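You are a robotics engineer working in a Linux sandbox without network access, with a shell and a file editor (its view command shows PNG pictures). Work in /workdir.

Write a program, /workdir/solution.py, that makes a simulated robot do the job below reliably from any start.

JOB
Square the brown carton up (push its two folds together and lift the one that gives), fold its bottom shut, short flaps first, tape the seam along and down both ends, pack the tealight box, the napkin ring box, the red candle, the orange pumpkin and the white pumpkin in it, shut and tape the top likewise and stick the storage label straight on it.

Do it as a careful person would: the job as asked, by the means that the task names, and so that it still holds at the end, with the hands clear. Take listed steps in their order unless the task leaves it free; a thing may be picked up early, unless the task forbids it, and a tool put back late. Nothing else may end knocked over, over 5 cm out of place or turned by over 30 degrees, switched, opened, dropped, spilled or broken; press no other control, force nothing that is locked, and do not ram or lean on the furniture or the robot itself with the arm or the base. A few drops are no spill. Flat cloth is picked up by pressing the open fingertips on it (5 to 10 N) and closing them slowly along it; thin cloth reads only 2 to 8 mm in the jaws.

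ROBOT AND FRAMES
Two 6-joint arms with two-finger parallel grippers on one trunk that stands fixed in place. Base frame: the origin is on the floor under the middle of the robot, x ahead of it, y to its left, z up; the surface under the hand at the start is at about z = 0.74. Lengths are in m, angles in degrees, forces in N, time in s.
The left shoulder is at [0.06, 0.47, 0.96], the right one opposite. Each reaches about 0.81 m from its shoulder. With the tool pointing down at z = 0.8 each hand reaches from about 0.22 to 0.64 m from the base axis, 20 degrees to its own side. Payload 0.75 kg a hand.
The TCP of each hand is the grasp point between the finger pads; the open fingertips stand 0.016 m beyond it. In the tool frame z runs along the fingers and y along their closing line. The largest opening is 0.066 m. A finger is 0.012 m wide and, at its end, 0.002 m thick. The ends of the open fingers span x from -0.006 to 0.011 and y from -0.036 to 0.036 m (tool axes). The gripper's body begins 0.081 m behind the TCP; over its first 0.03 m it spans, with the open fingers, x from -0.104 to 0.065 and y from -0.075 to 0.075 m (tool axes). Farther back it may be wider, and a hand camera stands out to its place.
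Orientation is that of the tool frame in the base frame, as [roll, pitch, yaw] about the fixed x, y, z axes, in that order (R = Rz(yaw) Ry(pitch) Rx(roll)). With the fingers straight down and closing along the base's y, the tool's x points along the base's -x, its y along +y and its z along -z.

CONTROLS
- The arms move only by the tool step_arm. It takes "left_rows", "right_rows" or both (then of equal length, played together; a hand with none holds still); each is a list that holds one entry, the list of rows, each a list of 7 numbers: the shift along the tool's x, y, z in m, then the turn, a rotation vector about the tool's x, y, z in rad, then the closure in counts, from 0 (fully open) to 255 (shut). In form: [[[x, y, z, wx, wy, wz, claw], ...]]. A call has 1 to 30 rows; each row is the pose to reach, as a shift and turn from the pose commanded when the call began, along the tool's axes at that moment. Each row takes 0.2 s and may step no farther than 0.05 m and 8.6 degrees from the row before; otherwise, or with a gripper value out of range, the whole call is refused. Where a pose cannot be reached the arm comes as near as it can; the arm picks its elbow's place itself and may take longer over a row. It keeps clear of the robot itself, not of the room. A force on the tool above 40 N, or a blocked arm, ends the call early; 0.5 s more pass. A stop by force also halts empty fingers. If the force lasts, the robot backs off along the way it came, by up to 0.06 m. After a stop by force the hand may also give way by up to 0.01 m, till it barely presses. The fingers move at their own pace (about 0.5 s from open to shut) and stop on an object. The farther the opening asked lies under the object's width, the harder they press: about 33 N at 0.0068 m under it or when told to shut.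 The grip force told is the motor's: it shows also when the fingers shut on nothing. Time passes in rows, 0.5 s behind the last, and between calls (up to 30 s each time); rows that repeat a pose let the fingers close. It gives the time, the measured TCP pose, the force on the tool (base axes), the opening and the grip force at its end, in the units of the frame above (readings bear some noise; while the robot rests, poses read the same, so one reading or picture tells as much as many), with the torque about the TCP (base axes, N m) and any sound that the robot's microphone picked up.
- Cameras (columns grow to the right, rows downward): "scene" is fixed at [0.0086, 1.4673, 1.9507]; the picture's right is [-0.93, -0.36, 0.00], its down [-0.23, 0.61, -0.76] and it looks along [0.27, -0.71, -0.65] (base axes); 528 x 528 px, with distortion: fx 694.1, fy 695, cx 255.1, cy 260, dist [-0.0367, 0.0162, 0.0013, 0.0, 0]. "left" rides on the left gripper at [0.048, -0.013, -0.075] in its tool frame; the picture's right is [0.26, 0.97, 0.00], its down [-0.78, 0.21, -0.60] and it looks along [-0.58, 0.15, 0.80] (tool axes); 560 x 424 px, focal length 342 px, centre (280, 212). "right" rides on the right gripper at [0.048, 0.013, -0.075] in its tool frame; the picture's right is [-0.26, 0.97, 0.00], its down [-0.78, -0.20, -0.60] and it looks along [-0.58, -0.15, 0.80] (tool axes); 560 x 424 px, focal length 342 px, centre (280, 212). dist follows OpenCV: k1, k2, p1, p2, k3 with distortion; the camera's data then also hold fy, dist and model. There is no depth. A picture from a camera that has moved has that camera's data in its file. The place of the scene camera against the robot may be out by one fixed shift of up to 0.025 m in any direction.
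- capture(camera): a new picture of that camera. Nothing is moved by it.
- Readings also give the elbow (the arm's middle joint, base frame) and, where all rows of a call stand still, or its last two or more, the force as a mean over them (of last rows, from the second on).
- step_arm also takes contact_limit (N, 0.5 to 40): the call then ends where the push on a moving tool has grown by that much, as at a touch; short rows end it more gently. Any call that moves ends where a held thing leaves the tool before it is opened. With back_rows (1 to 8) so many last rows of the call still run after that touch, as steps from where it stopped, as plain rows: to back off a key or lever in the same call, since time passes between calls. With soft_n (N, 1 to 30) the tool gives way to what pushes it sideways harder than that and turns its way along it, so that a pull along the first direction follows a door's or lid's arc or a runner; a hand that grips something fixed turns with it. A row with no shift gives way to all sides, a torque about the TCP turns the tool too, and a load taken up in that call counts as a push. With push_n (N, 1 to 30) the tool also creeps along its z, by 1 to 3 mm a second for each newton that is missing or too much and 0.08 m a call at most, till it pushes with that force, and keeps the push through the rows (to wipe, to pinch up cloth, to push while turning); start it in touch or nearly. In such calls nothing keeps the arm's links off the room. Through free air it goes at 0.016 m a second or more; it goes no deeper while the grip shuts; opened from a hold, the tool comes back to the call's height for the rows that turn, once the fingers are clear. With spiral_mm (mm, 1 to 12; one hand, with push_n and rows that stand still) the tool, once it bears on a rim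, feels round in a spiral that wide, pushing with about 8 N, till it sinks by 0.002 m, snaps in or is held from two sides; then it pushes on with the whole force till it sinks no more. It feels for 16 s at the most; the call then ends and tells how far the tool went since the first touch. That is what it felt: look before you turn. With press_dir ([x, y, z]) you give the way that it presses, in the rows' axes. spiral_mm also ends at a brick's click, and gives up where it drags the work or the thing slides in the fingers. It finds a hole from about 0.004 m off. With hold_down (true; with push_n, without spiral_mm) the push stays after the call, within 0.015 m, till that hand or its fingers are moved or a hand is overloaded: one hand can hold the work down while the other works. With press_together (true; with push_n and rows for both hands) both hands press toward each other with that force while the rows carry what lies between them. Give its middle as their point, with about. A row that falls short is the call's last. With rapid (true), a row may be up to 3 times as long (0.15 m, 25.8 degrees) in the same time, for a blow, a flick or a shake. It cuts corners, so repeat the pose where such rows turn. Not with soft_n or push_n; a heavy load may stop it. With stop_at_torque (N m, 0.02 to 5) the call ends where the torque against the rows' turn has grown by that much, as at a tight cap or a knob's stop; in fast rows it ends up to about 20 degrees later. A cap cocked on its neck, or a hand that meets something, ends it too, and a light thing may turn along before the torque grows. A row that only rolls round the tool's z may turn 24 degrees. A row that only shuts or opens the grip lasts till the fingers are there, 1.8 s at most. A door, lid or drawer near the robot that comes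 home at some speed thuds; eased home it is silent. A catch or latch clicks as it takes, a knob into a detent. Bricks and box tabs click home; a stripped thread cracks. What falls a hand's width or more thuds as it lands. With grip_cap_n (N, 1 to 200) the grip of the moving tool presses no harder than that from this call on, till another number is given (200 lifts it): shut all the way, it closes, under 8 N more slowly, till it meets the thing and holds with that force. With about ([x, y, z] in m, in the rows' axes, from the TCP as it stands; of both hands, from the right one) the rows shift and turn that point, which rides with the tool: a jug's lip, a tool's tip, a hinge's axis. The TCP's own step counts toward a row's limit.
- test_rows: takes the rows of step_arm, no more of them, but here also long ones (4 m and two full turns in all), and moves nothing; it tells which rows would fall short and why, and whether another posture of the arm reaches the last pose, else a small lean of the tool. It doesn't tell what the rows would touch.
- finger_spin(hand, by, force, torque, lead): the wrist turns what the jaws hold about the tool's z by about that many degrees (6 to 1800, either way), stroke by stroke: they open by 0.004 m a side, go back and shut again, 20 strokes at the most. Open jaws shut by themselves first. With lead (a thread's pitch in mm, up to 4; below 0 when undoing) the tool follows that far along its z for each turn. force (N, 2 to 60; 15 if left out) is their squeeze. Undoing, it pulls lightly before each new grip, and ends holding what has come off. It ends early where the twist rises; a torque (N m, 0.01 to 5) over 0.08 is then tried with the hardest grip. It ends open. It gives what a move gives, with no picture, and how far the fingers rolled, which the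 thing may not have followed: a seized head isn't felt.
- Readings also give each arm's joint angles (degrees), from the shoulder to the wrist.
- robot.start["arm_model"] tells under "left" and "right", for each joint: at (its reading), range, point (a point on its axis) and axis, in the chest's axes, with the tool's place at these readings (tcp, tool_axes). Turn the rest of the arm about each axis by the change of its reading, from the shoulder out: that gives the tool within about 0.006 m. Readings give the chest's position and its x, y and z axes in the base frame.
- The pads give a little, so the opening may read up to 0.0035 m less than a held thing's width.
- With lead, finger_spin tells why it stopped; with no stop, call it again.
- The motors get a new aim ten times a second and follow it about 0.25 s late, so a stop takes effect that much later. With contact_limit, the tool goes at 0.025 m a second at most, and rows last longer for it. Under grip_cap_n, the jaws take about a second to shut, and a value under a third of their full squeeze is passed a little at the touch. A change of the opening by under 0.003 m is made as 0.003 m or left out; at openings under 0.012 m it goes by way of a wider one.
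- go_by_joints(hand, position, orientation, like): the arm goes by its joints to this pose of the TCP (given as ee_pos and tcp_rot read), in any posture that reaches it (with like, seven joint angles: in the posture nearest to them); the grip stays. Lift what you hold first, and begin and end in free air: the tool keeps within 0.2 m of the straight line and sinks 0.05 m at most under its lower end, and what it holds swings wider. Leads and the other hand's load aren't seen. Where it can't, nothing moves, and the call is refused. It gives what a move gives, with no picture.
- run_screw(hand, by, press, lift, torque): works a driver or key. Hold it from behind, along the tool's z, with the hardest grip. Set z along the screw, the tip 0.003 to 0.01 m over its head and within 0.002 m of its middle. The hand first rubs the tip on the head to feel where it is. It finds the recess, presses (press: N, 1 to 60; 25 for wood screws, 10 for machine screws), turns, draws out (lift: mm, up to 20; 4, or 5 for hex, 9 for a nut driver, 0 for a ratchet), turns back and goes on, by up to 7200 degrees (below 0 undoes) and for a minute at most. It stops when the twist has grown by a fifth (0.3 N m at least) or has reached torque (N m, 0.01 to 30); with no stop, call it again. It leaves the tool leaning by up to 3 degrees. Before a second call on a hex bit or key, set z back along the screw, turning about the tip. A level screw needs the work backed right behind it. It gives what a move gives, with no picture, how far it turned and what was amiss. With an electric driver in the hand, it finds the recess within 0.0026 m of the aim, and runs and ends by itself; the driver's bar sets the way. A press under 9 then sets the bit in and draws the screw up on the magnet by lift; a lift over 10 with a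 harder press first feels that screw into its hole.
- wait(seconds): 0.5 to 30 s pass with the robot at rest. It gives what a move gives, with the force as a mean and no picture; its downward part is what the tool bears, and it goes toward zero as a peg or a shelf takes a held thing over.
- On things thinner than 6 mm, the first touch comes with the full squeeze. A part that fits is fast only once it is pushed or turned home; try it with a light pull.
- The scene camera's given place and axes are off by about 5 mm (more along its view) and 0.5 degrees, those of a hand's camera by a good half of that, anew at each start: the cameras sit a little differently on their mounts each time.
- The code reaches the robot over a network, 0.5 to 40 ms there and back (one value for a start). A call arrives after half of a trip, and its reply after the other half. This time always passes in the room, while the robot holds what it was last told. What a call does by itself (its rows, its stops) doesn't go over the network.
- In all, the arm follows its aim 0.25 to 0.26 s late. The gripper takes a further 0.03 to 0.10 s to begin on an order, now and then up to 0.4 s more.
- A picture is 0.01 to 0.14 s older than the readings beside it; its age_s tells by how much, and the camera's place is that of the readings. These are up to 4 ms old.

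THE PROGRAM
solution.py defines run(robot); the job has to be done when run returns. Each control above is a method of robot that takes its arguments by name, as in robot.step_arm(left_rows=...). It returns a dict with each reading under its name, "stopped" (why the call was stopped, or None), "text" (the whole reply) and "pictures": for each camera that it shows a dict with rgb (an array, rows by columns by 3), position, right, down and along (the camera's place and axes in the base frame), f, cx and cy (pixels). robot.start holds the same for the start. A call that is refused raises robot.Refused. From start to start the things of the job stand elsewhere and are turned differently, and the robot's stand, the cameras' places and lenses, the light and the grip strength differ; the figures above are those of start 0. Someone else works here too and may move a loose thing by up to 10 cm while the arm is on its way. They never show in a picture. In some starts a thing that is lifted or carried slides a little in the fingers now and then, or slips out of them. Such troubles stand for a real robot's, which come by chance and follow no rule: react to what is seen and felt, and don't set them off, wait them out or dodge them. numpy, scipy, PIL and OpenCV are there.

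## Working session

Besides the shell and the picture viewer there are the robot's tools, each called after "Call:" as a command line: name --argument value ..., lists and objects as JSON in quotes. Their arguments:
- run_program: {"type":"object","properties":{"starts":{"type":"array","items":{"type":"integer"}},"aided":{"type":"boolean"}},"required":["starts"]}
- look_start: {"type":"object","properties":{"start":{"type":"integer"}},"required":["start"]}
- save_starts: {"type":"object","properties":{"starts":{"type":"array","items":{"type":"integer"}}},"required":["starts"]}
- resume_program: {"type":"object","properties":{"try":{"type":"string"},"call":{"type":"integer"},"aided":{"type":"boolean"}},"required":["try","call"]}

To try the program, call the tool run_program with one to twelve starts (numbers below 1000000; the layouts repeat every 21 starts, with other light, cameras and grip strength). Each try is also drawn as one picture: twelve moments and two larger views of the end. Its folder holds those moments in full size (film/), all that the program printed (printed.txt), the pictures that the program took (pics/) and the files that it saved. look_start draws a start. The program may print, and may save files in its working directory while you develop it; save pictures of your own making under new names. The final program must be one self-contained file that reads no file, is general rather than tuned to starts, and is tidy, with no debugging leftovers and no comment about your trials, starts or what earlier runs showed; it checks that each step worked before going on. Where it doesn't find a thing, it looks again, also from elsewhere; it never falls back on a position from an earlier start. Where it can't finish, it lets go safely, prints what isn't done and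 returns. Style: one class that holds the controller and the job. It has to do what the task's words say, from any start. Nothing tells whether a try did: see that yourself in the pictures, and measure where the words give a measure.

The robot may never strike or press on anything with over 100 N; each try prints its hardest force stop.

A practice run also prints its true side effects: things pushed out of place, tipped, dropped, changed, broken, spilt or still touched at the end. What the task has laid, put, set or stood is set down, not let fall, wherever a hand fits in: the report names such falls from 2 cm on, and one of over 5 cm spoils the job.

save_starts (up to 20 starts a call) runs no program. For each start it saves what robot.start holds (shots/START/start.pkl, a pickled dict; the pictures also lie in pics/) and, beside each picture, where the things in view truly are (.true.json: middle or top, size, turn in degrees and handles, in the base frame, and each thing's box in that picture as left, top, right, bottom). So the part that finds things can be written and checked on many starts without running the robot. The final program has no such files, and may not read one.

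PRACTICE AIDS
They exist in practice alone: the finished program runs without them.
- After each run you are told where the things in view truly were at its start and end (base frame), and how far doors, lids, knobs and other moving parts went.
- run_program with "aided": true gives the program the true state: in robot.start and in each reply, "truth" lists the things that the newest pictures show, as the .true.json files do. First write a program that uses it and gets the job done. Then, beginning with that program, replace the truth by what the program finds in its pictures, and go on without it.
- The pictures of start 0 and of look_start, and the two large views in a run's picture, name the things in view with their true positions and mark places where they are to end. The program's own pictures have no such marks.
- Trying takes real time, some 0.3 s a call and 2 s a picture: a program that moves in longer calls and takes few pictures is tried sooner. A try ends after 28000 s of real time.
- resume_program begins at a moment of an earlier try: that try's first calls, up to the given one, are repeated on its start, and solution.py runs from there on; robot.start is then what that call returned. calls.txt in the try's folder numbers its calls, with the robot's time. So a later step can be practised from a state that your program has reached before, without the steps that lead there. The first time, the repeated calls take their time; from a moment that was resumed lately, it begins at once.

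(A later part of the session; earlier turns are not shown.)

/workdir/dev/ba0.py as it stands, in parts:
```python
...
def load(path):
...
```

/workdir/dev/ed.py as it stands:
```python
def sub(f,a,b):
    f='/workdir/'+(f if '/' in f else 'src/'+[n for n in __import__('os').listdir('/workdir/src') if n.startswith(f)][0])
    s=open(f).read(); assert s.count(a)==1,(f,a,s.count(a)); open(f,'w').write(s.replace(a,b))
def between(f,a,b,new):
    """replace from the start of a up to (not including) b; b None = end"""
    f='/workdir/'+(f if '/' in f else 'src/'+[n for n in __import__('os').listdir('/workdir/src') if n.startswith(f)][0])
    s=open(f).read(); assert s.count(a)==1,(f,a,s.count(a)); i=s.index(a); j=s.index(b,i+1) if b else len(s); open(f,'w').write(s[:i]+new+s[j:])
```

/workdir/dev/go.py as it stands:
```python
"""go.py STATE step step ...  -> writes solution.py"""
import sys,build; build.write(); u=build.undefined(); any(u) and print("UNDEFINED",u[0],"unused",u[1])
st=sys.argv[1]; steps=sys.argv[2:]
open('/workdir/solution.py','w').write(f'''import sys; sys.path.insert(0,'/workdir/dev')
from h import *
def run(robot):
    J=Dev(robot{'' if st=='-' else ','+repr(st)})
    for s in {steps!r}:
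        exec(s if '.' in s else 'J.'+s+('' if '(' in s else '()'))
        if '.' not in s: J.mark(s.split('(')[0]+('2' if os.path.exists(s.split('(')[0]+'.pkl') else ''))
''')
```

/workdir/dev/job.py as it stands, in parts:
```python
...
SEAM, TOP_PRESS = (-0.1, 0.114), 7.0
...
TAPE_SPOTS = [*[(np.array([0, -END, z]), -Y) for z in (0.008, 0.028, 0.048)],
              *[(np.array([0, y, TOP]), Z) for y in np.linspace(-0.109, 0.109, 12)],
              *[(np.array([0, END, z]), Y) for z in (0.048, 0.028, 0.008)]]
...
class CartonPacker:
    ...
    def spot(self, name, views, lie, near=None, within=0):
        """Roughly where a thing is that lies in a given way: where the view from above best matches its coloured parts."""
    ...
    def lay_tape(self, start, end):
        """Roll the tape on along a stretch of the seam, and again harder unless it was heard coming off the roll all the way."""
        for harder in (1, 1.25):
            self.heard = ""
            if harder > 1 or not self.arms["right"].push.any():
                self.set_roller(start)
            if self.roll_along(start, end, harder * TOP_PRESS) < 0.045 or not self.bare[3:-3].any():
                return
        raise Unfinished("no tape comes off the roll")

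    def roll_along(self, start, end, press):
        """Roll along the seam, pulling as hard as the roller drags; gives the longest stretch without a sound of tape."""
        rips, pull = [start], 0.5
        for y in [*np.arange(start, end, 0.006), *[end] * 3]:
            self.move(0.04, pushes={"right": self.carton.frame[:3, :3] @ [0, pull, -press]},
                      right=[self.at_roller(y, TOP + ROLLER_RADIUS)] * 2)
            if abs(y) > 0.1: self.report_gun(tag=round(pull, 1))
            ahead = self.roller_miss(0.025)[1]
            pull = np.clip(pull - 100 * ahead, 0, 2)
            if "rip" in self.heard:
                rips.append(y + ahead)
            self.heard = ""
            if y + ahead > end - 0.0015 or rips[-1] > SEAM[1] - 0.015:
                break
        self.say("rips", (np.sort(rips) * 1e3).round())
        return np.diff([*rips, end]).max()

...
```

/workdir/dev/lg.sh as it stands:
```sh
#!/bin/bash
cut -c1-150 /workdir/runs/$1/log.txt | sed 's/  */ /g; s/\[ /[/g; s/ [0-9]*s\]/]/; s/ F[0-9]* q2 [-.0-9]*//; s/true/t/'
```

View /tmp/a.png

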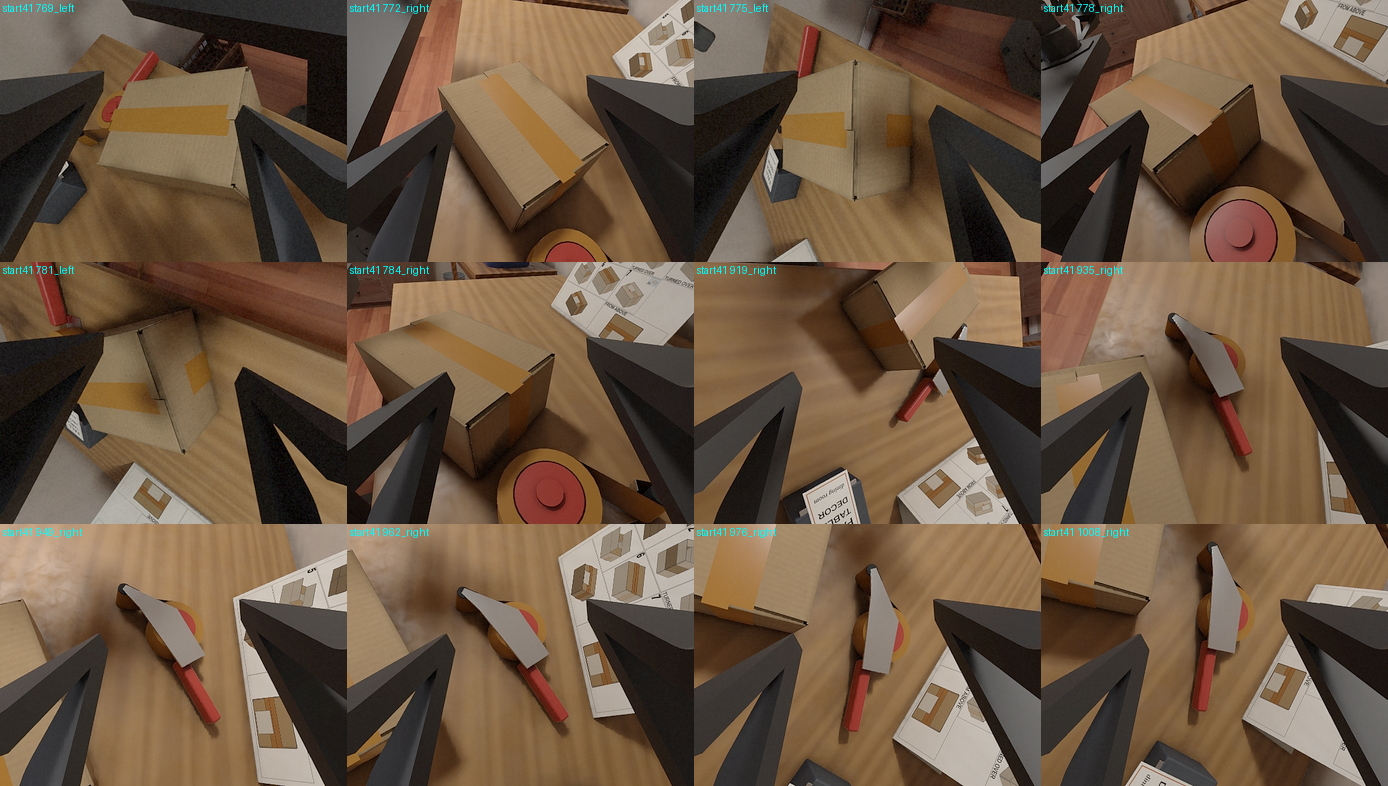

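```bash
cd /workdir/dev && python3 - <<'E'
from ed import *
sub('50',"            if self.roll_along(start, end, harder * TOP_PRESS) < 0.045 or not self.bare[3:-3].any():","            if self.roll_along(start, end, harder * TOP_PRESS) < 0.045:")
sub('50','gives the longest stretch without a sound of tape."""','gives the longest bare stretch without a sound of tape."""')
sub('50',"        return np.diff([*rips, end]).max()","""        covered = [spot[1] for (spot, _), bare in zip(TAPE_SPOTS, self.bare) if not bare]
        return np.diff(np.sort(np.clip([*rips, *covered, end], start, end))).max()""")
E
python3 go.py - 'J.LETGO=1' 'J.work()'; STEPS='topped;seal' timeout 300 python3 sim.py 20 2>&1 | tail -3 | cut -c1-200; cat sum.sh
```

```text
20 ok t=170 calls=98 cpu=17 {'pft': '38,-4,38', 'up': ' 76:15', 'roll': ' 65,0,15:15', 'tuck': ' 56', 'twist': 0.43}
#!/bin/bash
# sum.sh RUN : troubles and last step per start
for d in $(ls -dv /workdir/runs/$1_start*); do echo "== $(basename $d): $(grep -h STEP $d/log.txt | tail -1) $(tail -1 $d/printed.txt | cut -c1-40)"; grep -h TROUBLE $d/log.txt | sed 's/a move fell short: stopped in //; s/; the commanded pose is now the measured one//; s/ (the readings.*@/ @/; s/TROUBLE //' | cut -c1-${W:-190} | head -${N:-5}; done
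```

Call:
run_program --starts '[41,43,44,45,46,47,48,49,50,51]' --aided true

```text
start 41: the program ran to its end; ended at 1957 s after 1145 calls; force stops 0; side effects: none; picture: runs/107_start41/film.png
truly, at the start (base frame, m): brown carton middle [0.45, 0.135, 0.742], turned -90.0 degrees; tealight box middle [0.621, 0.337, 0.758], turned -147.0 degrees; brown carton inside top [0.4, 0.135, 0.828], turned -90.0 degrees; napkin ring box middle [0.518, 0.45, 0.76], turned 21.0 degrees; red candle middle [0.526, 0.321, 0.761], turned 33.0 degrees; orange pumpkin middle [0.339, 0.296, 0.762], turned 121.0 degrees; white pumpkin middle [0.316, 0.523, 0.762], turned -29.0 degrees; storage label middle [0.675, -0.29, 0.815], turned -90.0 degrees; brown carton back bottom flap middle [0.351, -0.035, 0.752], turned to 0.0 degrees (shut 90.0, open 0.0); brown carton right bottom flap middle [0.355, -0.07, 0.745], turned to -0.0 degrees (shut 90.0, open 0.0); brown carton back wall middle [0.45, -0.035, 0.752], turned to 178.0 degrees (shut 90.0, open 0.0); brown carton right wall middle [0.45, -0.07, 0.745], turned to 2.0 degrees (shut 90.0, open 0.0); brown carton front bottom flap middle [0.351, 0.135, 0.742], turned to 0.0 degrees (shut 90.0, open 0.0); brown carton left bottom flap middle [0.355, 0.17, 0.749], turned to 0.0 degrees (shut 90.0, open 0.0); brown carton left wall middle [0.45, 0.17, 0.749], turned to 2.0 degrees (shut 90.0, open 0.0); brown carton back top flap middle [0.549, -0.035, 0.752], turned to 0.0 degrees (shut 90.0, open 0.0)
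truly, at the end (base frame, m): brown carton middle [0.486, -0.038, 0.797], turned -62.0 degrees; storage label middle [0.45, -0.06, 0.855], turned 28.0 degrees; red tape gun middle [0.427, -0.309, 0.769], turned 11.0 degrees; brown carton right top flap middle [0.446, -0.151, 0.849], turned to 90.0 degrees (shut 90.0, open 0.0); brown carton right wall middle [0.468, -0.189, 0.797], turned to 88.0 degrees (shut 90.0, open 0.0); brown carton back top flap middle [0.374, -0.104, 0.853], turned to 90.2 degrees (shut 90.0, open 0.0); brown carton back wall middle [0.335, -0.124, 0.797], turned to 92.0 degrees (shut 90.0, open 0.0); brown carton front top flap middle [0.448, -0.058, 0.853], turned to 90.3 degrees (shut 90.0, open 0.0)
truly, parts that move: brown carton back bottom flap turns from 90 (shut) to 0 (open) degrees: 0 at the start, 0 to 90.3 on the way, 90 at the end; brown carton right bottom flap turns from 90 (shut) to 0 (open) degrees: -0 at the start, -0 to 126.1 on the way, 89.7 at the end; brown carton back wall turns from 90 (shut) to 0 (open) degrees: 178 at the start, 45 to 178 on the way, 92 at the end; brown carton right wall turns from 90 (shut) to 0 (open) degrees: 2 at the start, 2 to 135 on the way, 88 at the end; brown carton front bottom flap turns from 90 (shut) to 0 (open) degrees: 0 at the start, 0 to 90.3 on the way, 90 at the end; brown carton left bottom flap turns from 90 (shut) to 0 (open) degrees: 0 at the start, 0 to 127.4 on the way, 89.7 at the end; brown carton left wall turns from 90 (shut) to 0 (open) degrees: 2 at the start, 2 to 135 on the way, 88 at the end; brown carton back top flap turns from 90 (shut) to 0 (open) degrees: 0 at the start, -2.6 to 90.3 on the way, 90.2 at the end
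The carton is packed, taped and labelled.

start 43: the program ran to its end; ended at 1369 s after 849 calls; force stops 0; side effects: none; picture: runs/107_start43/film.png
truly, at the start (base frame, m): brown carton middle [0.45, 0.085, 0.742], turned -90.0 degrees; tealight box middle [0.555, 0.48, 0.758], turned -160.0 degrees; brown carton inside top [0.4, 0.085, 0.828], turned -90.0 degrees; napkin ring box middle [0.46, 0.36, 0.76], turned 80.0 degrees; red candle middle [0.641, 0.157, 0.761], turned 159.0 degrees; orange pumpkin middle [0.371, 0.466, 0.762], turned -78.0 degrees; white pumpkin middle [0.514, 0.253, 0.762], turned 175.0 degrees; storage label middle [0.675, -0.34, 0.815], turned -90.0 degrees; brown carton back bottom flap middle [0.351, -0.085, 0.752], turned to 0.0 degrees (shut 90.0, open 0.0); brown carton front bottom flap middle [0.351, 0.085, 0.742], turned to 0.0 degrees (shut 90.0, open 0.0); brown carton left bottom flap middle [0.355, 0.12, 0.749], turned to 0.0 degrees (shut 90.0, open 0.0); brown carton left wall middle [0.45, 0.12, 0.749], turned to 2.0 degrees (shut 90.0, open 0.0); brown carton back wall middle [0.45, -0.085, 0.752], turned to 178.0 degrees (shut 90.0, open 0.0); brown carton left top flap middle [0.545, 0.12, 0.749], turned to 0.0 degrees (shut 90.0, open 0.0); brown carton front top flap middle [0.549, 0.085, 0.742], turned to 0.0 degrees (shut 90.0, open 0.0); brown carton back top flap middle [0.549, -0.085, 0.752], turned to 0.0 degrees (shut 90.0, open 0.0)
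truly, at the end (base frame, m): brown carton middle [0.452, 0.02, 0.797], turned -53.0 degrees; storage label middle [0.418, -0.009, 0.855], turned 37.0 degrees; red tape gun middle [0.423, -0.358, 0.769], turned 11.0 degrees; brown carton right top flap middle [0.431, -0.098, 0.849], turned to 90.0 degrees (shut 90.0, open 0.0); brown carton right wall middle [0.458, -0.132, 0.797], turned to 88.1 degrees (shut 90.0, open 0.0); brown carton back top flap middle [0.351, -0.063, 0.853], turned to 90.2 degrees (shut 90.0, open 0.0); brown carton back wall middle [0.317, -0.089, 0.797], turned to 91.9 degrees (shut 90.0, open 0.0); brown carton left top flap middle [0.338, 0.029, 0.849], turned to 90.0 degrees (shut 90.0, open 0.0); brown carton left wall middle [0.31, 0.063, 0.797], turned to 88.1 degrees (shut 90.0, open 0.0)
truly, parts that move: brown carton back bottom flap turns from 90 (shut) to 0 (open) degrees: 0 at the start, -0.1 to 90.3 on the way, 90 at the end; brown carton front bottom flap turns from 90 (shut) to 0 (open) degrees: 0 at the start, 0 to 90.3 on the way, 90 at the end; brown carton left bottom flap turns from 90 (shut) to 0 (open) degrees: 0 at the start, 0 to 122.6 on the way, 89.7 at the end; brown carton left wall turns from 90 (shut) to 0 (open) degrees: 2 at the start, 2 to 134.9 on the way, 88.1 at the end; brown carton back wall turns from 90 (shut) to 0 (open) degrees: 178 at the start, 45.1 to 178 on the way, 91.9 at the end; brown carton left top flap turns from 90 (shut) to 0 (open) degrees: 0 at the start, 0 to 128.6 on the way, 90 at the end; brown carton front top flap turns from 90 (shut) to 0 (open) degrees: 0 at the start, -0.1 to 90.3 on the way, 90.3 at the end; brown carton back top flap turns from 90 (shut) to 0 (open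) degrees: 0 at the start, -2.5 to 90.3 on the way, 90.2 at the end
The carton is packed, taped and labelled.

start 44: the program ran to its end; ended at 1758 s after 1055 calls; force stops 1, the hardest at 40 N; side effects: none; picture: runs/107_start44/film.png
truly, at the start (base frame, m): brown carton middle [0.5, -0.015, 0.742], turned -90.0 degrees; tealight box middle [0.458, 0.287, 0.758], turned 24.0 degrees; brown carton inside top [0.45, -0.015, 0.828], turned -90.0 degrees; napkin ring box middle [0.707, 0.177, 0.76], turned -99.0 degrees; red candle middle [0.455, 0.159, 0.761], turned -153.0 degrees; orange pumpkin middle [0.454, 0.38, 0.762], turned 103.0 degrees; white pumpkin middle [0.367, 0.191, 0.762], turned 41.0 degrees; storage label middle [0.725, -0.44, 0.815], turned -90.0 degrees; brown carton left bottom flap middle [0.405, 0.02, 0.749], turned to 0.0 degrees (shut 90.0, open 0.0); brown carton front bottom flap middle [0.401, -0.015, 0.742], turned to 0.0 degrees (shut 90.0, open 0.0); brown carton back bottom flap middle [0.401, -0.185, 0.752], turned to 0.0 degrees (shut 90.0, open 0.0); brown carton left wall middle [0.5, 0.02, 0.749], turned to 2.0 degrees (shut 90.0, open 0.0); brown carton right bottom flap middle [0.405, -0.22, 0.745], turned to -0.0 degrees (shut 90.0, open 0.0); brown carton back wall middle [0.5, -0.185, 0.752], turned to 178.0 degrees (shut 90.0, open 0.0); brown carton left top flap middle [0.595, 0.02, 0.749], turned to 0.0 degrees (shut 90.0, open 0.0); brown carton right wall middle [0.5, -0.22, 0.745], turned to 2.0 degrees (shut 90.0, open 0.0)
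truly, at the end (base frame, m): brown carton middle [0.494, -0.008, 0.797], turned -55.0 degrees; storage label middle [0.46, -0.032, 0.855], turned 36.0 degrees; red tape gun middle [0.477, -0.459, 0.769], turned 12.0 degrees; brown carton right top flap middle [0.468, -0.124, 0.849], turned to 90.0 degrees (shut 90.0, open 0.0); brown carton back top flap middle [0.389, -0.086, 0.853], turned to 90.2 degrees (shut 90.0, open 0.0); brown carton right wall middle [0.493, -0.159, 0.797], turned to 88.8 degrees (shut 90.0, open 0.0); brown carton back wall middle [0.353, -0.11, 0.797], turned to 91.2 degrees (shut 90.0, open 0.0)
truly, parts that move: brown carton left bottom flap turns from 90 (shut) to 0 (open) degrees: 0 at the start, 0 to 130.4 on the way, 89.7 at the end; brown carton front bottom flap turns from 90 (shut) to 0 (open) degrees: 0 at the start, 0 to 90.3 on the way, 90 at the end; brown carton back bottom flap turns from 90 (shut) to 0 (open) degrees: 0 at the start, -0.1 to 90.3 on the way, 90 at the end; brown carton left wall turns from 90 (shut) to 0 (open) degrees: 2 at the start, 2 to 135 on the way, 88.8 at the end; brown carton right bottom flap turns from 90 (shut) to 0 (open) degrees: -0 at the start, -0 to 128.1 on the way, 89.7 at the end; brown carton back wall turns from 90 (shut) to 0 (open) degrees: 178 at the start, 45 to 178 on the way, 91.2 at the end; brown carton left top flap turns from 90 (shut) to 0 (open) degrees: 0 at the start, 0 to 130.8 on the way, 90 at the end; brown carton right wall turns from 90 (shut) to 0 (open) degrees: 2 at the start, 2 to 135 on the way, 88.8 at the end
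The carton is packed, taped and labelled.

start 45: the program ran to its end; ended at 1743 s after 1065 calls; force stops 0; side effects: none; picture: runs/107_start45/film.png
truly, at the start (base frame, m): brown carton middle [0.466, -0.002, 0.742], turned -89.0 degrees; tealight box middle [0.663, 0.127, 0.758], turned 75.0 degrees; brown carton inside top [0.416, -0.003, 0.828], turned -89.0 degrees; napkin ring box middle [0.313, 0.279, 0.76], turned -95.0 degrees; red candle middle [0.636, 0.271, 0.761], turned -51.0 degrees; orange pumpkin middle [0.439, 0.178, 0.762], turned 4.0 degrees; white pumpkin middle [0.523, 0.253, 0.762], turned 107.0 degrees; storage label middle [0.777, -0.422, 0.815], turned -63.0 degrees; brown carton left bottom flap middle [0.37, 0.032, 0.749], turned to 0.0 degrees (shut 90.0, open 0.0); brown carton left wall middle [0.465, 0.034, 0.749], turned to 2.0 degrees (shut 90.0, open 0.0); brown carton back bottom flap middle [0.371, -0.173, 0.752], turned to 0.0 degrees (shut 90.0, open 0.0); brown carton front bottom flap middle [0.367, -0.004, 0.742], turned to 0.0 degrees (shut 90.0, open 0.0); brown carton right bottom flap middle [0.375, -0.208, 0.745], turned to -0.0 degrees (shut 90.0, open 0.0); brown carton left top flap middle [0.56, 0.036, 0.749], turned to 0.0 degrees (shut 90.0, open 0.0); brown carton back wall middle [0.47, -0.171, 0.752], turned to 178.0 degrees (shut 90.0, open 0.0); brown carton right wall middle [0.47, -0.207, 0.745], turned to 2.0 degrees (shut 90.0, open 0.0)
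truly, at the end (base frame, m): brown carton middle [0.454, 0.011, 0.797], turned -55.0 degrees; storage label middle [0.417, -0.013, 0.855], turned 36.0 degrees; red tape gun middle [0.432, -0.398, 0.769], turned 2.0 degrees; brown carton right top flap middle [0.429, -0.104, 0.849], turned to 90.0 degrees (shut 90.0, open 0.0); brown carton right wall middle [0.454, -0.139, 0.797], turned to 89.3 degrees (shut 90.0, open 0.0); brown carton back top flap middle [0.349, -0.066, 0.853], turned to 90.2 degrees (shut 90.0, open 0.0); brown carton back wall middle [0.314, -0.091, 0.797], turned to 90.7 degrees (shut 90.0, open 0.0)
truly, parts that move: brown carton left bottom flap turns from 90 (shut) to 0 (open) degrees: 0 at the start, 0 to 131.2 on the way, 89.8 at the end; brown carton left wall turns from 90 (shut) to 0 (open) degrees: 2 at the start, 2 to 135 on the way, 89.3 at the end; brown carton back bottom flap turns from 90 (shut) to 0 (open) degrees: 0 at the start, 0 to 90.3 on the way, 90 at the end; brown carton front bottom flap turns from 90 (shut) to 0 (open) degrees: 0 at the start, 0 to 90.3 on the way, 90 at the end; brown carton right bottom flap turns from 90 (shut) to 0 (open) degrees: -0 at the start, -0 to 130 on the way, 89.7 at the end; brown carton left top flap turns from 90 (shut) to 0 (open) degrees: 0 at the start, 0 to 129.1 on the way, 90 at the end; brown carton back wall turns from 90 (shut) to 0 (open) degrees: 178 at the start, 45 to 178 on the way, 90.7 at the end; brown carton right wall turns from 90 (shut) to 0 (open) degrees: 2 at the start, 2 to 135 on the way, 89.3 at the end
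The carton is packed, taped and labelled.

start 46: the program ran to its end; ended at 1388 s after 817 calls; force stops 0; side effects: none; picture: runs/107_start46/film.png
truly, at the start (base frame, m): brown carton middle [0.326, 0.064, 0.742], turned -86.0 degrees; tealight box middle [0.477, 0.435, 0.758], turned 132.0 degrees; brown carton inside top [0.277, 0.06, 0.828], turned -86.0 degrees; napkin ring box middle [0.307, 0.352, 0.76], turned 16.0 degrees; red candle middle [0.655, 0.123, 0.761], turned 97.0 degrees; orange pumpkin middle [0.438, 0.31, 0.762], turned 76.0 degrees; white pumpkin middle [0.572, 0.2, 0.762], turned 41.0 degrees; storage label middle [0.646, -0.39, 0.815], turned -91.0 degrees; brown carton back wall middle [0.34, -0.105, 0.752], turned to 178.0 degrees (shut 90.0, open 0.0); brown carton left wall middle [0.324, 0.099, 0.749], turned to 2.0 degrees (shut 90.0, open 0.0); brown carton back top flap middle [0.438, -0.097, 0.752], turned to 0.0 degrees (shut 90.0, open 0.0); brown carton front top flap middle [0.425, 0.072, 0.742], turned to 0.0 degrees (shut 90.0, open 0.0); brown carton left top flap middle [0.418, 0.107, 0.749], turned to 0.0 degrees (shut 90.0, open 0.0); brown carton back bottom flap middle [0.241, -0.113, 0.752], turned to 0.0 degrees (shut 90.0, open 0.0); brown carton front bottom flap middle [0.228, 0.057, 0.742], turned to 0.0 degrees (shut 90.0, open 0.0); brown carton left bottom flap middle [0.229, 0.092, 0.749], turned to 0.0 degrees (shut 90.0, open 0.0)
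truly, at the end (base frame, m): brown carton middle [0.433, 0.008, 0.797], turned -55.0 degrees; storage label middle [0.399, -0.017, 0.855], turned 35.0 degrees; red tape gun middle [0.401, -0.35, 0.769], turned 10.0 degrees; brown carton right top flap middle [0.408, -0.109, 0.849], turned to 90.0 degrees (shut 90.0, open 0.0); brown carton right wall middle [0.434, -0.143, 0.797], turned to 88.5 degrees (shut 90.0, open 0.0); brown carton back top flap middle [0.329, -0.071, 0.853], turned to 90.2 degrees (shut 90.0, open 0.0); brown carton back wall middle [0.294, -0.096, 0.797], turned to 91.5 degrees (shut 90.0, open 0.0); label feeder middle [0.672, -0.391, 0.777], turned -91.0 degrees
truly, parts that move: brown carton back wall turns from 90 (shut) to 0 (open) degrees: 178 at the start, 46.7 to 178 on the way, 91.5 at the end; brown carton left wall turns from 90 (shut) to 0 (open) degrees: 2 at the start, 2 to 133.3 on the way, 88.5 at the end; brown carton back top flap turns from 90 (shut) to 0 (open) degrees: 0 at the start, -2.5 to 90.3 on the way, 90.2 at the end; brown carton front top flap turns from 90 (shut) to 0 (open) degrees: 0 at the start, 0 to 90.3 on the way, 90.3 at the end; brown carton left top flap turns from 90 (shut) to 0 (open) degrees: 0 at the start, 0 to 127.7 on the way, 90 at the end; brown carton back bottom flap turns from 90 (shut) to 0 (open) degrees: 0 at the start, -0.3 to 90.3 on the way, 90 at the end; brown carton front bottom flap turns from 90 (shut) to 0 (open) degrees: 0 at the start, 0 to 90.3 on the way, 90 at the end; brown carton left bottom flap turns from 90 (shut) to 0 (open) degrees: 0 at the start, 0 to 127.4 on the way, 89.7 at the end
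The carton is packed, taped and labelled.

start 47: the program ran to its end; ended at 1073 s after 643 calls; force stops 0; side effects: none; picture: runs/107_start47/film.png
truly, at the start (base frame, m): brown carton middle [0.45, -0.015, 0.742], turned -90.0 degrees; tealight box middle [0.5, 0.196, 0.758], turned 86.0 degrees; brown carton inside top [0.4, -0.015, 0.828], turned -90.0 degrees; napkin ring box middle [0.525, 0.389, 0.76], turned -142.0 degrees; red candle middle [0.638, 0.074, 0.761], turned 150.0 degrees; orange pumpkin middle [0.412, 0.186, 0.762], turned -51.0 degrees; white pumpkin middle [0.377, 0.388, 0.762], turned 151.0 degrees; storage label middle [0.675, -0.44, 0.815], turned -90.0 degrees; brown carton front bottom flap middle [0.351, -0.015, 0.742], turned to 0.0 degrees (shut 90.0, open 0.0); brown carton back bottom flap middle [0.351, -0.185, 0.752], turned to 0.0 degrees (shut 90.0, open 0.0); brown carton left bottom flap middle [0.355, 0.02, 0.749], turned to 0.0 degrees (shut 90.0, open 0.0); brown carton left wall middle [0.45, 0.02, 0.749], turned to 2.0 degrees (shut 90.0, open 0.0); brown carton back wall middle [0.45, -0.185, 0.752], turned to 178.0 degrees (shut 90.0, open 0.0); brown carton front top flap middle [0.549, -0.015, 0.742], turned to 0.0 degrees (shut 90.0, open 0.0); brown carton left top flap middle [0.545, 0.02, 0.749], turned to 0.0 degrees (shut 90.0, open 0.0); brown carton back top flap middle [0.549, -0.185, 0.752], turned to 0.0 degrees (shut 90.0, open 0.0)
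truly, at the end (base frame, m): brown carton middle [0.448, 0.014, 0.797], turned -53.0 degrees; red candle middle [0.721, 0.073, 0.761], turned 151.0 degrees; orange pumpkin middle [0.412, 0.186, 0.762], turned -51.0 degrees; white pumpkin middle [0.377, 0.388, 0.762], turned 151.0 degrees; storage label middle [0.675, -0.44, 0.815], turned -90.0 degrees; red tape gun middle [0.422, -0.458, 0.769], turned 10.0 degrees; brown carton back top flap middle [0.312, -0.094, 0.896], turned to 0.0 degrees (shut 90.0, open 0.0); brown carton right wall middle [0.454, -0.137, 0.797], turned to 88.5 degrees (shut 90.0, open 0.0); brown carton left top flap middle [0.307, 0.057, 0.892], turned to 0.0 degrees (shut 90.0, open 0.0); brown carton back wall middle [0.312, -0.094, 0.797], turned to 91.5 degrees (shut 90.0, open 0.0)
truly, parts that move: brown carton front bottom flap turns from 90 (shut) to 0 (open) degrees: 0 at the start, 0 to 90.3 on the way, 90.2 at the end; brown carton back bottom flap turns from 90 (shut) to 0 (open) degrees: 0 at the start, 0 to 90.3 on the way, 90.2 at the end; brown carton left bottom flap turns from 90 (shut) to 0 (open) degrees: 0 at the start, 0 to 133 on the way, 89.9 at the end; brown carton left wall turns from 90 (shut) to 0 (open) degrees: 2 at the start, 2 to 133.5 on the way, 88.5 at the end; brown carton back wall turns from 90 (shut) to 0 (open) degrees: 178 at the start, 46.5 to 178 on the way, 91.5 at the end; brown carton front top flap turns from 90 (shut) to 0 (open) degrees: 0 at the start, 0 to 2.1 on the way, 1.2 at the end; brown carton left top flap turns from 90 (shut) to 0 (open) degrees: 0 at the start, 0 to 0 on the way, 0 at the end; brown carton back top flap turns from 90 (shut) to 0 (open) degrees: 0 at the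 start, -2.5 to 1.4 on the way, 0 at the end
Not done: pack the red candle; pack the orange pumpkin; pack the white pumpkin; fold the top's short flaps; fold the top's long flaps; tape the top and put the gun back; lay the label on; press the label on; bring the hands clear.

start 48: the program ran to its end; ended at 1438 s after 880 calls; force stops 0; side effects: none; picture: runs/107_start48/film.png
truly, at the start (base frame, m): brown carton middle [0.419, 0.028, 0.742], turned -88.0 degrees; tealight box middle [0.494, 0.504, 0.758], turned -179.0 degrees; brown carton inside top [0.369, 0.026, 0.828], turned -88.0 degrees; napkin ring box middle [0.692, 0.147, 0.76], turned -78.0 degrees; red candle middle [0.472, 0.336, 0.761], turned -9.0 degrees; orange pumpkin middle [0.325, 0.465, 0.762], turned -76.0 degrees; white pumpkin middle [0.338, 0.261, 0.762], turned 51.0 degrees; storage label middle [0.675, -0.34, 0.815], turned -90.0 degrees; brown carton left bottom flap middle [0.322, 0.06, 0.749], turned to 0.0 degrees (shut 90.0, open 0.0); brown carton front bottom flap middle [0.32, 0.024, 0.742], turned to 0.0 degrees (shut 90.0, open 0.0); brown carton left wall middle [0.417, 0.063, 0.749], turned to 2.0 degrees (shut 90.0, open 0.0); brown carton back bottom flap middle [0.326, -0.145, 0.752], turned to 0.0 degrees (shut 90.0, open 0.0); brown carton back wall middle [0.425, -0.142, 0.752], turned to 178.0 degrees (shut 90.0, open 0.0); brown carton left top flap middle [0.512, 0.067, 0.749], turned to 0.0 degrees (shut 90.0, open 0.0); brown carton front top flap middle [0.517, 0.032, 0.742], turned to 0.0 degrees (shut 90.0, open 0.0); brown carton back top flap middle [0.524, -0.138, 0.752], turned to 0.0 degrees (shut 90.0, open 0.0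)
truly, at the end (base frame, m): brown carton middle [0.447, 0.025, 0.797], turned -53.0 degrees; storage label middle [0.415, -0.004, 0.855], turned 37.0 degrees; red tape gun middle [0.426, -0.362, 0.769], turned 7.0 degrees; brown carton right top flap middle [0.426, -0.094, 0.849], turned to 90.0 degrees (shut 90.0, open 0.0); brown carton right wall middle [0.453, -0.127, 0.797], turned to 87.8 degrees (shut 90.0, open 0.0); brown carton back top flap middle [0.347, -0.059, 0.853], turned to 90.2 degrees (shut 90.0, open 0.0); brown carton back wall middle [0.312, -0.085, 0.797], turned to 92.2 degrees (shut 90.0, open 0.0); brown carton left top flap middle [0.333, 0.033, 0.849], turned to 90.0 degrees (shut 90.0, open 0.0); brown carton left wall middle [0.306, 0.067, 0.797], turned to 87.8 degrees (shut 90.0, open 0.0)
truly, parts that move: brown carton left bottom flap turns from 90 (shut) to 0 (open) degrees: 0 at the start, 0 to 127 on the way, 89.8 at the end; brown carton front bottom flap turns from 90 (shut) to 0 (open) degrees: 0 at the start, -1 to 90.3 on the way, 90.2 at the end; brown carton left wall turns from 90 (shut) to 0 (open) degrees: 2 at the start, 2 to 133.3 on the way, 87.8 at the end; brown carton back bottom flap turns from 90 (shut) to 0 (open) degrees: 0 at the start, -1.5 to 90.3 on the way, 90.2 at the end; brown carton back wall turns from 90 (shut) to 0 (open) degrees: 178 at the start, 46.7 to 178 on the way, 92.2 at the end; brown carton left top flap turns from 90 (shut) to 0 (open) degrees: 0 at the start, 0 to 123.4 on the way, 90 at the end; brown carton front top flap turns from 90 (shut) to 0 (open) degrees: 0 at the start, -0.1 to 90.3 on the way, 90.3 at the end; brown carton back top flap turns from 90 (shut) to 0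 (open) degrees: 0 at the start, -2.5 to 90.3 on the way, 90.2 at the end
The carton is packed, taped and labelled.

start 49: the program ran to its end; ended at 1595 s after 973 calls; force stops 0; side effects: none; picture: runs/107_start49/film.png
truly, at the start (base frame, m): brown carton middle [0.5, -0.038, 0.742], turned -82.0 degrees; tealight box middle [0.554, 0.301, 0.758], turned -136.0 degrees; brown carton inside top [0.451, -0.045, 0.828], turned -82.0 degrees; napkin ring box middle [0.495, 0.424, 0.76], turned 149.0 degrees; red candle middle [0.499, 0.146, 0.761], turned 87.0 degrees; orange pumpkin middle [0.358, 0.21, 0.762], turned -171.0 degrees; white pumpkin middle [0.374, 0.292, 0.762], turned -177.0 degrees; storage label middle [0.689, -0.444, 0.815], turned -126.0 degrees; brown carton left bottom flap middle [0.401, -0.017, 0.749], turned to 0.0 degrees (shut 90.0, open 0.0); brown carton front bottom flap middle [0.402, -0.053, 0.742], turned to 0.0 degrees (shut 90.0, open 0.0); brown carton back bottom flap middle [0.427, -0.221, 0.752], turned to 0.0 degrees (shut 90.0, open 0.0); brown carton left wall middle [0.495, -0.003, 0.749], turned to 2.0 degrees (shut 90.0, open 0.0); brown carton back wall middle [0.525, -0.206, 0.752], turned to 178.0 degrees (shut 90.0, open 0.0); brown carton left top flap middle [0.589, 0.01, 0.749], turned to 0.0 degrees (shut 90.0, open 0.0); brown carton front top flap middle [0.598, -0.024, 0.742], turned to 0.0 degrees (shut 90.0, open 0.0)
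truly, at the end (base frame, m): brown carton middle [0.449, 0.018, 0.797], turned -51.0 degrees; storage label middle [0.414, -0.007, 0.855], turned 39.0 degrees; red tape gun middle [0.428, -0.452, 0.769], turned 7.0 degrees; brown carton right top flap middle [0.432, -0.098, 0.849], turned to 90.0 degrees (shut 90.0, open 0.0); brown carton right wall middle [0.459, -0.132, 0.797], turned to 89.4 degrees (shut 90.0, open 0.0); brown carton back top flap middle [0.349, -0.065, 0.853], turned to 90.2 degrees (shut 90.0, open 0.0); brown carton back wall middle [0.315, -0.092, 0.797], turned to 90.6 degrees (shut 90.0, open 0.0); brown carton left top flap middle [0.333, 0.024, 0.849], turned to 90.0 degrees (shut 90.0, open 0.0)
truly, parts that move: brown carton left bottom flap turns from 90 (shut) to 0 (open) degrees: 0 at the start, 0 to 132.9 on the way, 89.7 at the end; brown carton front bottom flap turns from 90 (shut) to 0 (open) degrees: 0 at the start, 0 to 90.3 on the way, 90 at the end; brown carton back bottom flap turns from 90 (shut) to 0 (open) degrees: 0 at the start, -0.5 to 90.3 on the way, 90 at the end; brown carton left wall turns from 90 (shut) to 0 (open) degrees: 2 at the start, 2 to 135 on the way, 89.4 at the end; brown carton back wall turns from 90 (shut) to 0 (open) degrees: 178 at the start, 45 to 178 on the way, 90.6 at the end; brown carton left top flap turns from 90 (shut) to 0 (open) degrees: 0 at the start, 0 to 127 on the way, 90 at the end; brown carton front top flap turns from 90 (shut) to 0 (open) degrees: 0 at the start, 0 to 90.3 on the way, 90.3 at the end; brown carton back top flap turns from 90 (shut) to 0 (open) degrees: 0 at the start, -2.5 to 90.3 on the way, 90.2 at the end
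The carton is packed, taped and labelled.

start 50: the program ran to its end; ended at 1661 s after 969 calls; force stops 0; side effects: none; picture: runs/107_start50/film.png
truly, at the start (base frame, m): brown carton middle [0.499, -0.054, 0.742], turned -92.0 degrees; tealight box middle [0.321, 0.159, 0.758], turned -178.0 degrees; brown carton inside top [0.449, -0.052, 0.828], turned -92.0 degrees; napkin ring box middle [0.411, 0.26, 0.76], turned -88.0 degrees; red candle middle [0.46, 0.365, 0.761], turned -110.0 degrees; orange pumpkin middle [0.515, 0.259, 0.762], turned 2.0 degrees; white pumpkin middle [0.437, 0.158, 0.762], turned -142.0 degrees; storage label middle [0.682, -0.48, 0.815], turned -76.0 degrees; brown carton back bottom flap middle [0.394, -0.22, 0.752], turned to 0.0 degrees (shut 90.0, open 0.0); brown carton front bottom flap middle [0.4, -0.05, 0.742], turned to 0.0 degrees (shut 90.0, open 0.0); brown carton left bottom flap middle [0.405, -0.015, 0.749], turned to 0.0 degrees (shut 90.0, open 0.0); brown carton back wall middle [0.493, -0.224, 0.752], turned to 178.0 degrees (shut 90.0, open 0.0); brown carton left wall middle [0.5, -0.019, 0.749], turned to 2.0 degrees (shut 90.0, open 0.0); red tape gun middle [0.413, -0.422, 0.769], turned 22.0 degrees; brown carton back top flap middle [0.591, -0.227, 0.752], turned to 0.0 degrees (shut 90.0, open 0.0); brown carton front top flap middle [0.597, -0.057, 0.742], turned to 0.0 degrees (shut 90.0, open 0.0)
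truly, at the end (base frame, m): brown carton middle [0.426, 0.002, 0.797], turned -53.0 degrees; storage label middle [0.39, -0.022, 0.855], turned 37.0 degrees; red tape gun middle [0.412, -0.425, 0.769], turned 22.0 degrees; brown carton right top flap middle [0.404, -0.112, 0.849], turned to 90.0 degrees (shut 90.0, open 0.0); brown carton right wall middle [0.429, -0.147, 0.797], turned to 90.6 degrees (shut 90.0, open 0.0); brown carton back top flap middle [0.321, -0.074, 0.853], turned to 90.1 degrees (shut 90.0, open 0.0); brown carton back wall middle [0.286, -0.1, 0.797], turned to 89.4 degrees (shut 90.0, open 0.0)
truly, parts that move: brown carton back bottom flap turns from 90 (shut) to 0 (open) degrees: 0 at the start, -0.1 to 90.3 on the way, 90 at the end; brown carton front bottom flap turns from 90 (shut) to 0 (open) degrees: 0 at the start, 0 to 90.3 on the way, 90 at the end; brown carton left bottom flap turns from 90 (shut) to 0 (open) degrees: 0 at the start, 0 to 132.6 on the way, 89.7 at the end; brown carton back wall turns from 90 (shut) to 0 (open) degrees: 178 at the start, 45 to 178 on the way, 89.4 at the end; brown carton left wall turns from 90 (shut) to 0 (open) degrees: 2 at the start, 2 to 135 on the way, 90.6 at the end; brown carton back top flap turns from 90 (shut) to 0 (open) degrees: 0 at the start, -2.5 to 90.3 on the way, 90.1 at the end; brown carton front top flap turns from 90 (shut) to 0 (open) degrees: 0 at the start, -2.6 to 90.3 on the way, 90.3 at the end; brown carton left top flap turns from 90 (shut) to 0 (open) degrees: 0 at the start, 0 to 132.1 on the way, 90 at the end
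The carton is packed, taped and labelled.

start 51: the program ran to its end; ended at 1387 s after 819 calls; force stops 0; side effects: none; picture: runs/107_start51/film.png
truly, at the start (base frame, m): brown carton middle [0.483, 0.013, 0.742], turned -107.0 degrees; tealight box middle [0.65, 0.206, 0.758], turned -112.0 degrees; brown carton inside top [0.436, 0.028, 0.828], turned -107.0 degrees; napkin ring box middle [0.55, 0.242, 0.76], turned 53.0 degrees; red candle middle [0.406, 0.246, 0.761], turned -6.0 degrees; orange pumpkin middle [0.355, 0.376, 0.762], turned -130.0 degrees; white pumpkin middle [0.32, 0.218, 0.762], turned 137.0 degrees; storage label middle [0.669, -0.451, 0.815], turned -117.0 degrees; brown carton back bottom flap middle [0.338, -0.12, 0.752], turned to 0.0 degrees (shut 90.0, open 0.0); brown carton back wall middle [0.433, -0.149, 0.752], turned to 178.0 degrees (shut 90.0, open 0.0); brown carton front bottom flap middle [0.389, 0.042, 0.742], turned to 0.0 degrees (shut 90.0, open 0.0); brown carton left bottom flap middle [0.403, 0.075, 0.749], turned to 0.0 degrees (shut 90.0, open 0.0); brown carton back top flap middle [0.527, -0.178, 0.752], turned to 0.0 degrees (shut 90.0, open 0.0); brown carton left wall middle [0.493, 0.047, 0.749], turned to 2.0 degrees (shut 90.0, open 0.0); brown carton front top flap middle [0.577, -0.016, 0.742], turned to 0.0 degrees (shut 90.0, open 0.0); brown carton left top flap middle [0.584, 0.019, 0.749], turned to 0.0 degrees (shut 90.0, open 0.0)
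truly, at the end (base frame, m): brown carton middle [0.447, 0.021, 0.797], turned -52.0 degrees; storage label middle [0.413, -0.006, 0.855], turned 38.0 degrees; red tape gun middle [0.416, -0.423, 0.769], turned 10.0 degrees; brown carton right top flap middle [0.427, -0.096, 0.849], turned to 90.0 degrees (shut 90.0, open 0.0); brown carton right wall middle [0.454, -0.13, 0.797], turned to 89.1 degrees (shut 90.0, open 0.0); brown carton back top flap middle [0.345, -0.061, 0.853], turned to 90.2 degrees (shut 90.0, open 0.0); brown carton back wall middle [0.311, -0.088, 0.797], turned to 90.9 degrees (shut 90.0, open 0.0); brown carton left top flap middle [0.331, 0.029, 0.849], turned to 90.0 degrees (shut 90.0, open 0.0); brown carton left wall middle [0.304, 0.063, 0.797], turned to 89.1 degrees (shut 90.0, open 0.0)
truly, parts that move: brown carton back bottom flap turns from 90 (shut) to 0 (open) degrees: 0 at the start, 0 to 90.3 on the way, 90 at the end; brown carton back wall turns from 90 (shut) to 0 (open) degrees: 178 at the start, 45.5 to 178 on the way, 90.9 at the end; brown carton front bottom flap turns from 90 (shut) to 0 (open) degrees: 0 at the start, 0 to 90.3 on the way, 90 at the end; brown carton left bottom flap turns from 90 (shut) to 0 (open) degrees: 0 at the start, 0 to 124.4 on the way, 89.7 at the end; brown carton back top flap turns from 90 (shut) to 0 (open) degrees: 0 at the start, -2.5 to 90.3 on the way, 90.2 at the end; brown carton left wall turns from 90 (shut) to 0 (open) degrees: 2 at the start, 2 to 134.5 on the way, 89.1 at the end; brown carton front top flap turns from 90 (shut) to 0 (open) degrees: 0 at the start, 0 to 90.3 on the way, 90.3 at the end; brown carton left top flap turns from 90 (shut) to 0 (open)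 degrees: 0 at the start, 0 to 127.9 on the way, 90 at the end
The carton is packed, taped and labelled.
```

```bash
cd /workdir/dev; N=8 W=175 bash sum.sh 107; sh lg.sh 107_start47 | grep -E "red candle|STEP pack|plan.*(shift|take)" | cut -c1-130 | head -14
```

```text
== 107_start41: [1142 1952s] STEP rest The carton is packed, taped and labelled
[744 1253s] 1 seal2 the tape does not cover the seam and both ends @ seal:2511 check_tape:2108
[790 1324s] 2 seal2 row 11 (right hand): the held thing left the tool @ seal:2508 tape_seam:2015 ready_gun:1999 fetch_gun:1820 move:634 play:585
[940 1586s] 3 seal2 the tape does not cover the seam and both ends @ seal:2511 check_tape:2108
== 107_start43: [846 1364s] STEP rest The carton is packed, taped and labelled
== 107_start44: [1052 1752s] STEP rest The carton is packed, taped and labelled
[354 578s] 1 lay_down the hands have no room to lay the carton down @ lay_down:1637
[772 1279s] 2 seal2 row 14 (right hand): the force on the tool passed its limit at 40 N @ seal:2508 tape_seam:2075 draw_in_gun:2133 swing:645 play:585
[818 1374s] 3 seal2 the tape does not cover the seam and both ends @ seal:2511 check_tape:2108
[1002 1669s] 4 lay_label the carton is not where it was @ lay_label:2463 ready_to_dab:2435 check_carton:1366
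== 107_start45: [1062 1738s] STEP rest The carton is packed, taped and labelled
[101 136s] 1 square_up the carton's fold does not give @ square_up:1507 bend:1480
[830 1352s] 2 seal2 the tape does not cover the seam and both ends @ seal:2511 check_tape:2108
== 107_start46: [814 1383s] STEP rest The carton is packed, taped and labelled
== 107_start47: [635 1060s] STEP let_go Not done: pack the red candle; pack the 
[500 812s] 1 pack_red the left hand has no reach for its take @ pack:2343 take_item:2261 come_to:1282 <lambda>:2261 begin:871 plan:102 plan:865
[519 852s] 2 pack_red the left hand has no reach for its shift @ pack:2342 shift_item:2298 take_item:2261 come_to:1282 <lambda>:2261 begin:871 plan:102 plan:865
[538 887s] 3 pack_red the left hand has no reach for its shift @ pack:2342 shift_item:2298 take_item:2261 come_to:1282 <lambda>:2261 begin:871 plan:102 plan:865
[557 921s] 4 pack_red the left hand has no reach for its shift @ pack:2342 shift_item:2298 take_item:2261 come_to:1282 <lambda>:2261 begin:871 plan:102 plan:865
[576 956s] 5 pack_red the left hand has no reach for its shift @ pack:2342 shift_item:2298 take_item:2261 come_to:1282 <lambda>:2261 begin:871 plan:102 plan:865
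[595 990s] 6 pack_red the left hand has no reach for its shift @ pack:2342 shift_item:2298 take_item:2261 come_to:1282 <lambda>:2261 begin:871 plan:102 plan:865
[614 1024s] 7 pack_red the left hand has no reach for its shift @ pack:2342 shift_item:2298 take_item:2261 come_to:1282 <lambda>:2261 begin:871 plan:102 plan:865
[633 1059s] 8 pack_red the left hand has no reach for its shift @ pack:2342 shift_item:2298 take_item:2261 come_to:1282 <lambda>:2261 begin:871 plan:102 plan:865
== 107_start48: [877 1432s] STEP rest The carton is packed, taped and labelled
[398 664s] 1 pack_tealight row 6 (left hand): the held thing left the tool @ pack:2347 put_in:2352 begin:872 travel:817 swing:645 play:585
== 107_start49: [970 1590s] STEP rest The carton is packed, taped and labelled
[741 1203s] 1 seal2 a move fell short: out of reach @ seal:2508 tape_seam:2075 draw_in_gun:2133 swing:645 play:585
[783 1295s] 2 seal2 the tape does not cover the seam and both ends @ seal:2511 check_tape:2108
== 107_start50: [966 1655s] STEP rest The carton is packed, taped and labelled
[755 1292s] 1 seal2 the tape does not cover the seam and both ends @ seal:2511 check_tape:2108
== 107_start51: [816 1382s] STEP rest The carton is packed, taped and labelled
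[38] see red candle m0.90 q0.83 [-1. 5. -1.] y30
[218] plan right take [60, 0, 0] 19
[427] STEP pack_tealight
[431] plan left take [20, -90] 14
[454] STEP pack_napkin
[458] plan left take [0, 90] 50
[488] STEP pack_red
[492] see red candle m0.92 q0.81 [-2. 5. -2.] y30
[492] plan left take [40, 40] 50
[494] see red candle m0.00 q0.03 [-84. -20. -2.] y29
[497] see red candle m0.86 q0.86 [-1. 5. -3.] y29
[500] see red candle m0.88 q0.85 [-0. 5. -3.] y29
[510] see red candle m0.02 q0.12 [-345. -51. 5.] y29
[510] see red candle m0.06 q0.09 [-373. -56. 6.] y29
```

```bash
cd /workdir/dev; python3 -c "
import pickle; s=pickle.load(open('/workdir/shots/5/start.pkl','rb'))
m=s['arm_model']['left']; print([j['range'] for j in (m['joints'] if 'joints' in m else m)])"; for s in 41 44 45 49 50; do echo == $s; sh lg.sh 107_start$s | sed -n '/STEP seal2/,/TROUBLE.*cover/p' | grep -E "grasp|plan right roll|rips" | cut -c1-100 | tr '\n' '|'; echo;  sh lg.sh 107_start$s | sed -n '/STEP seal2/,/TROUBLE.*cover/p' | grep "\] tape" | python3 -c "
import sys,numpy as np
R=[[np.nan if x=='.' else float(x) for x in l.split()[2:]] for l in sys.stdin]; print(np.nan_to_num(np.array(R)).max(0).astype(int))"; done
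```

```text
== 41
[601] grasp tape gun 0.0226 20.3|[616] plan right roll [70, 0, 15] 19|[669] rips [-100. -100. -88. -64. -47. -28.]|[696] rips [-10. -3. 14. 34. 54. 76. 92. 114.]|
[35 32 36 66 61 68 69 75 71 68 71 72 70 71 67  5  5  8]
== 44
[664] grasp tape gun 0.0218 28.0|[665] [-93 -523 121] t [-93 -520 122] sw [-1 0] w21.8 ripsnap|[673] [-25 -189 263] t [-26 -189 263] sw [0 0] w21.8 ripsnap|[679] plan right roll [65, 0, 15] 15|[729] rips [-100. -95. -75. -52. -35. -15.]|[753] rips [-10. 5. 25. 46. 71. 86. 104.]|
[ 0 43 46 69 69 68 68 73 71 71 72 70 69 71 71 76 79 77]
== 45
[699] grasp tape gun 0.0227 27.1|[700] [-104 -461 119] t [-103 -453 116] sw [2 0] w21.7 ripsnap|[708] [8 -186 259] t [7 -187 260] sw [1 0] w21.7 ripsnap|[714] plan right roll [65, 0, 15] 15|[754] rips [-100. -89. -70. -51. -34. -9.]|[778] rips [-10. 7. 27. 51. 67. 88. 104.]|
[42 41 41 71 67 70 72 70 69 74 72 72 72 71 72  5  3  7]
== 49
[636] grasp tape gun 0.0218 27.5|[637] [-150 -505 119] t [-152 -499 121] sw [0 0] w21.8 ripsnap|[645] [8 -167 265] t [11 -172 264] sw [2 1] w21.8 ripsnap|[651] plan right roll [65, 15, 15] 15|[698] rips [-100. -87. -72. -53. -27. -9.]|[724] rips [-10. 9. 30. 52. 68. 90. 106.]|[764] [-143 -503 -21] t [-140 -496 -17] sw [2 1] w21.8 ripsnap|
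[50 43 40 72 70 71 73 73 73 73 76 73 74 72 74 81 82 70]
== 50
[611] grasp tape gun 0.0218 33.3|[626] plan right roll [60, 15, 15] 19|[681] rips [-100. -98. -76. -58. -40. -14.]|[706] rips [-10. 3. 21. 45. 62. 81. 105.]|
[ 8 39 39 70 67 69 70 71 71 71 71 74 71 73 73 74 75 73]Traceback (most recent call last):
  File "<string>", line 3, in <module>
    m=s['arm_model']['left']; print([j['range'] for j in (m['joints'] if 'joints' in m else m)])
                                     ~^^^^^^^^^
TypeError: string indices must be integers, not 'str'
```

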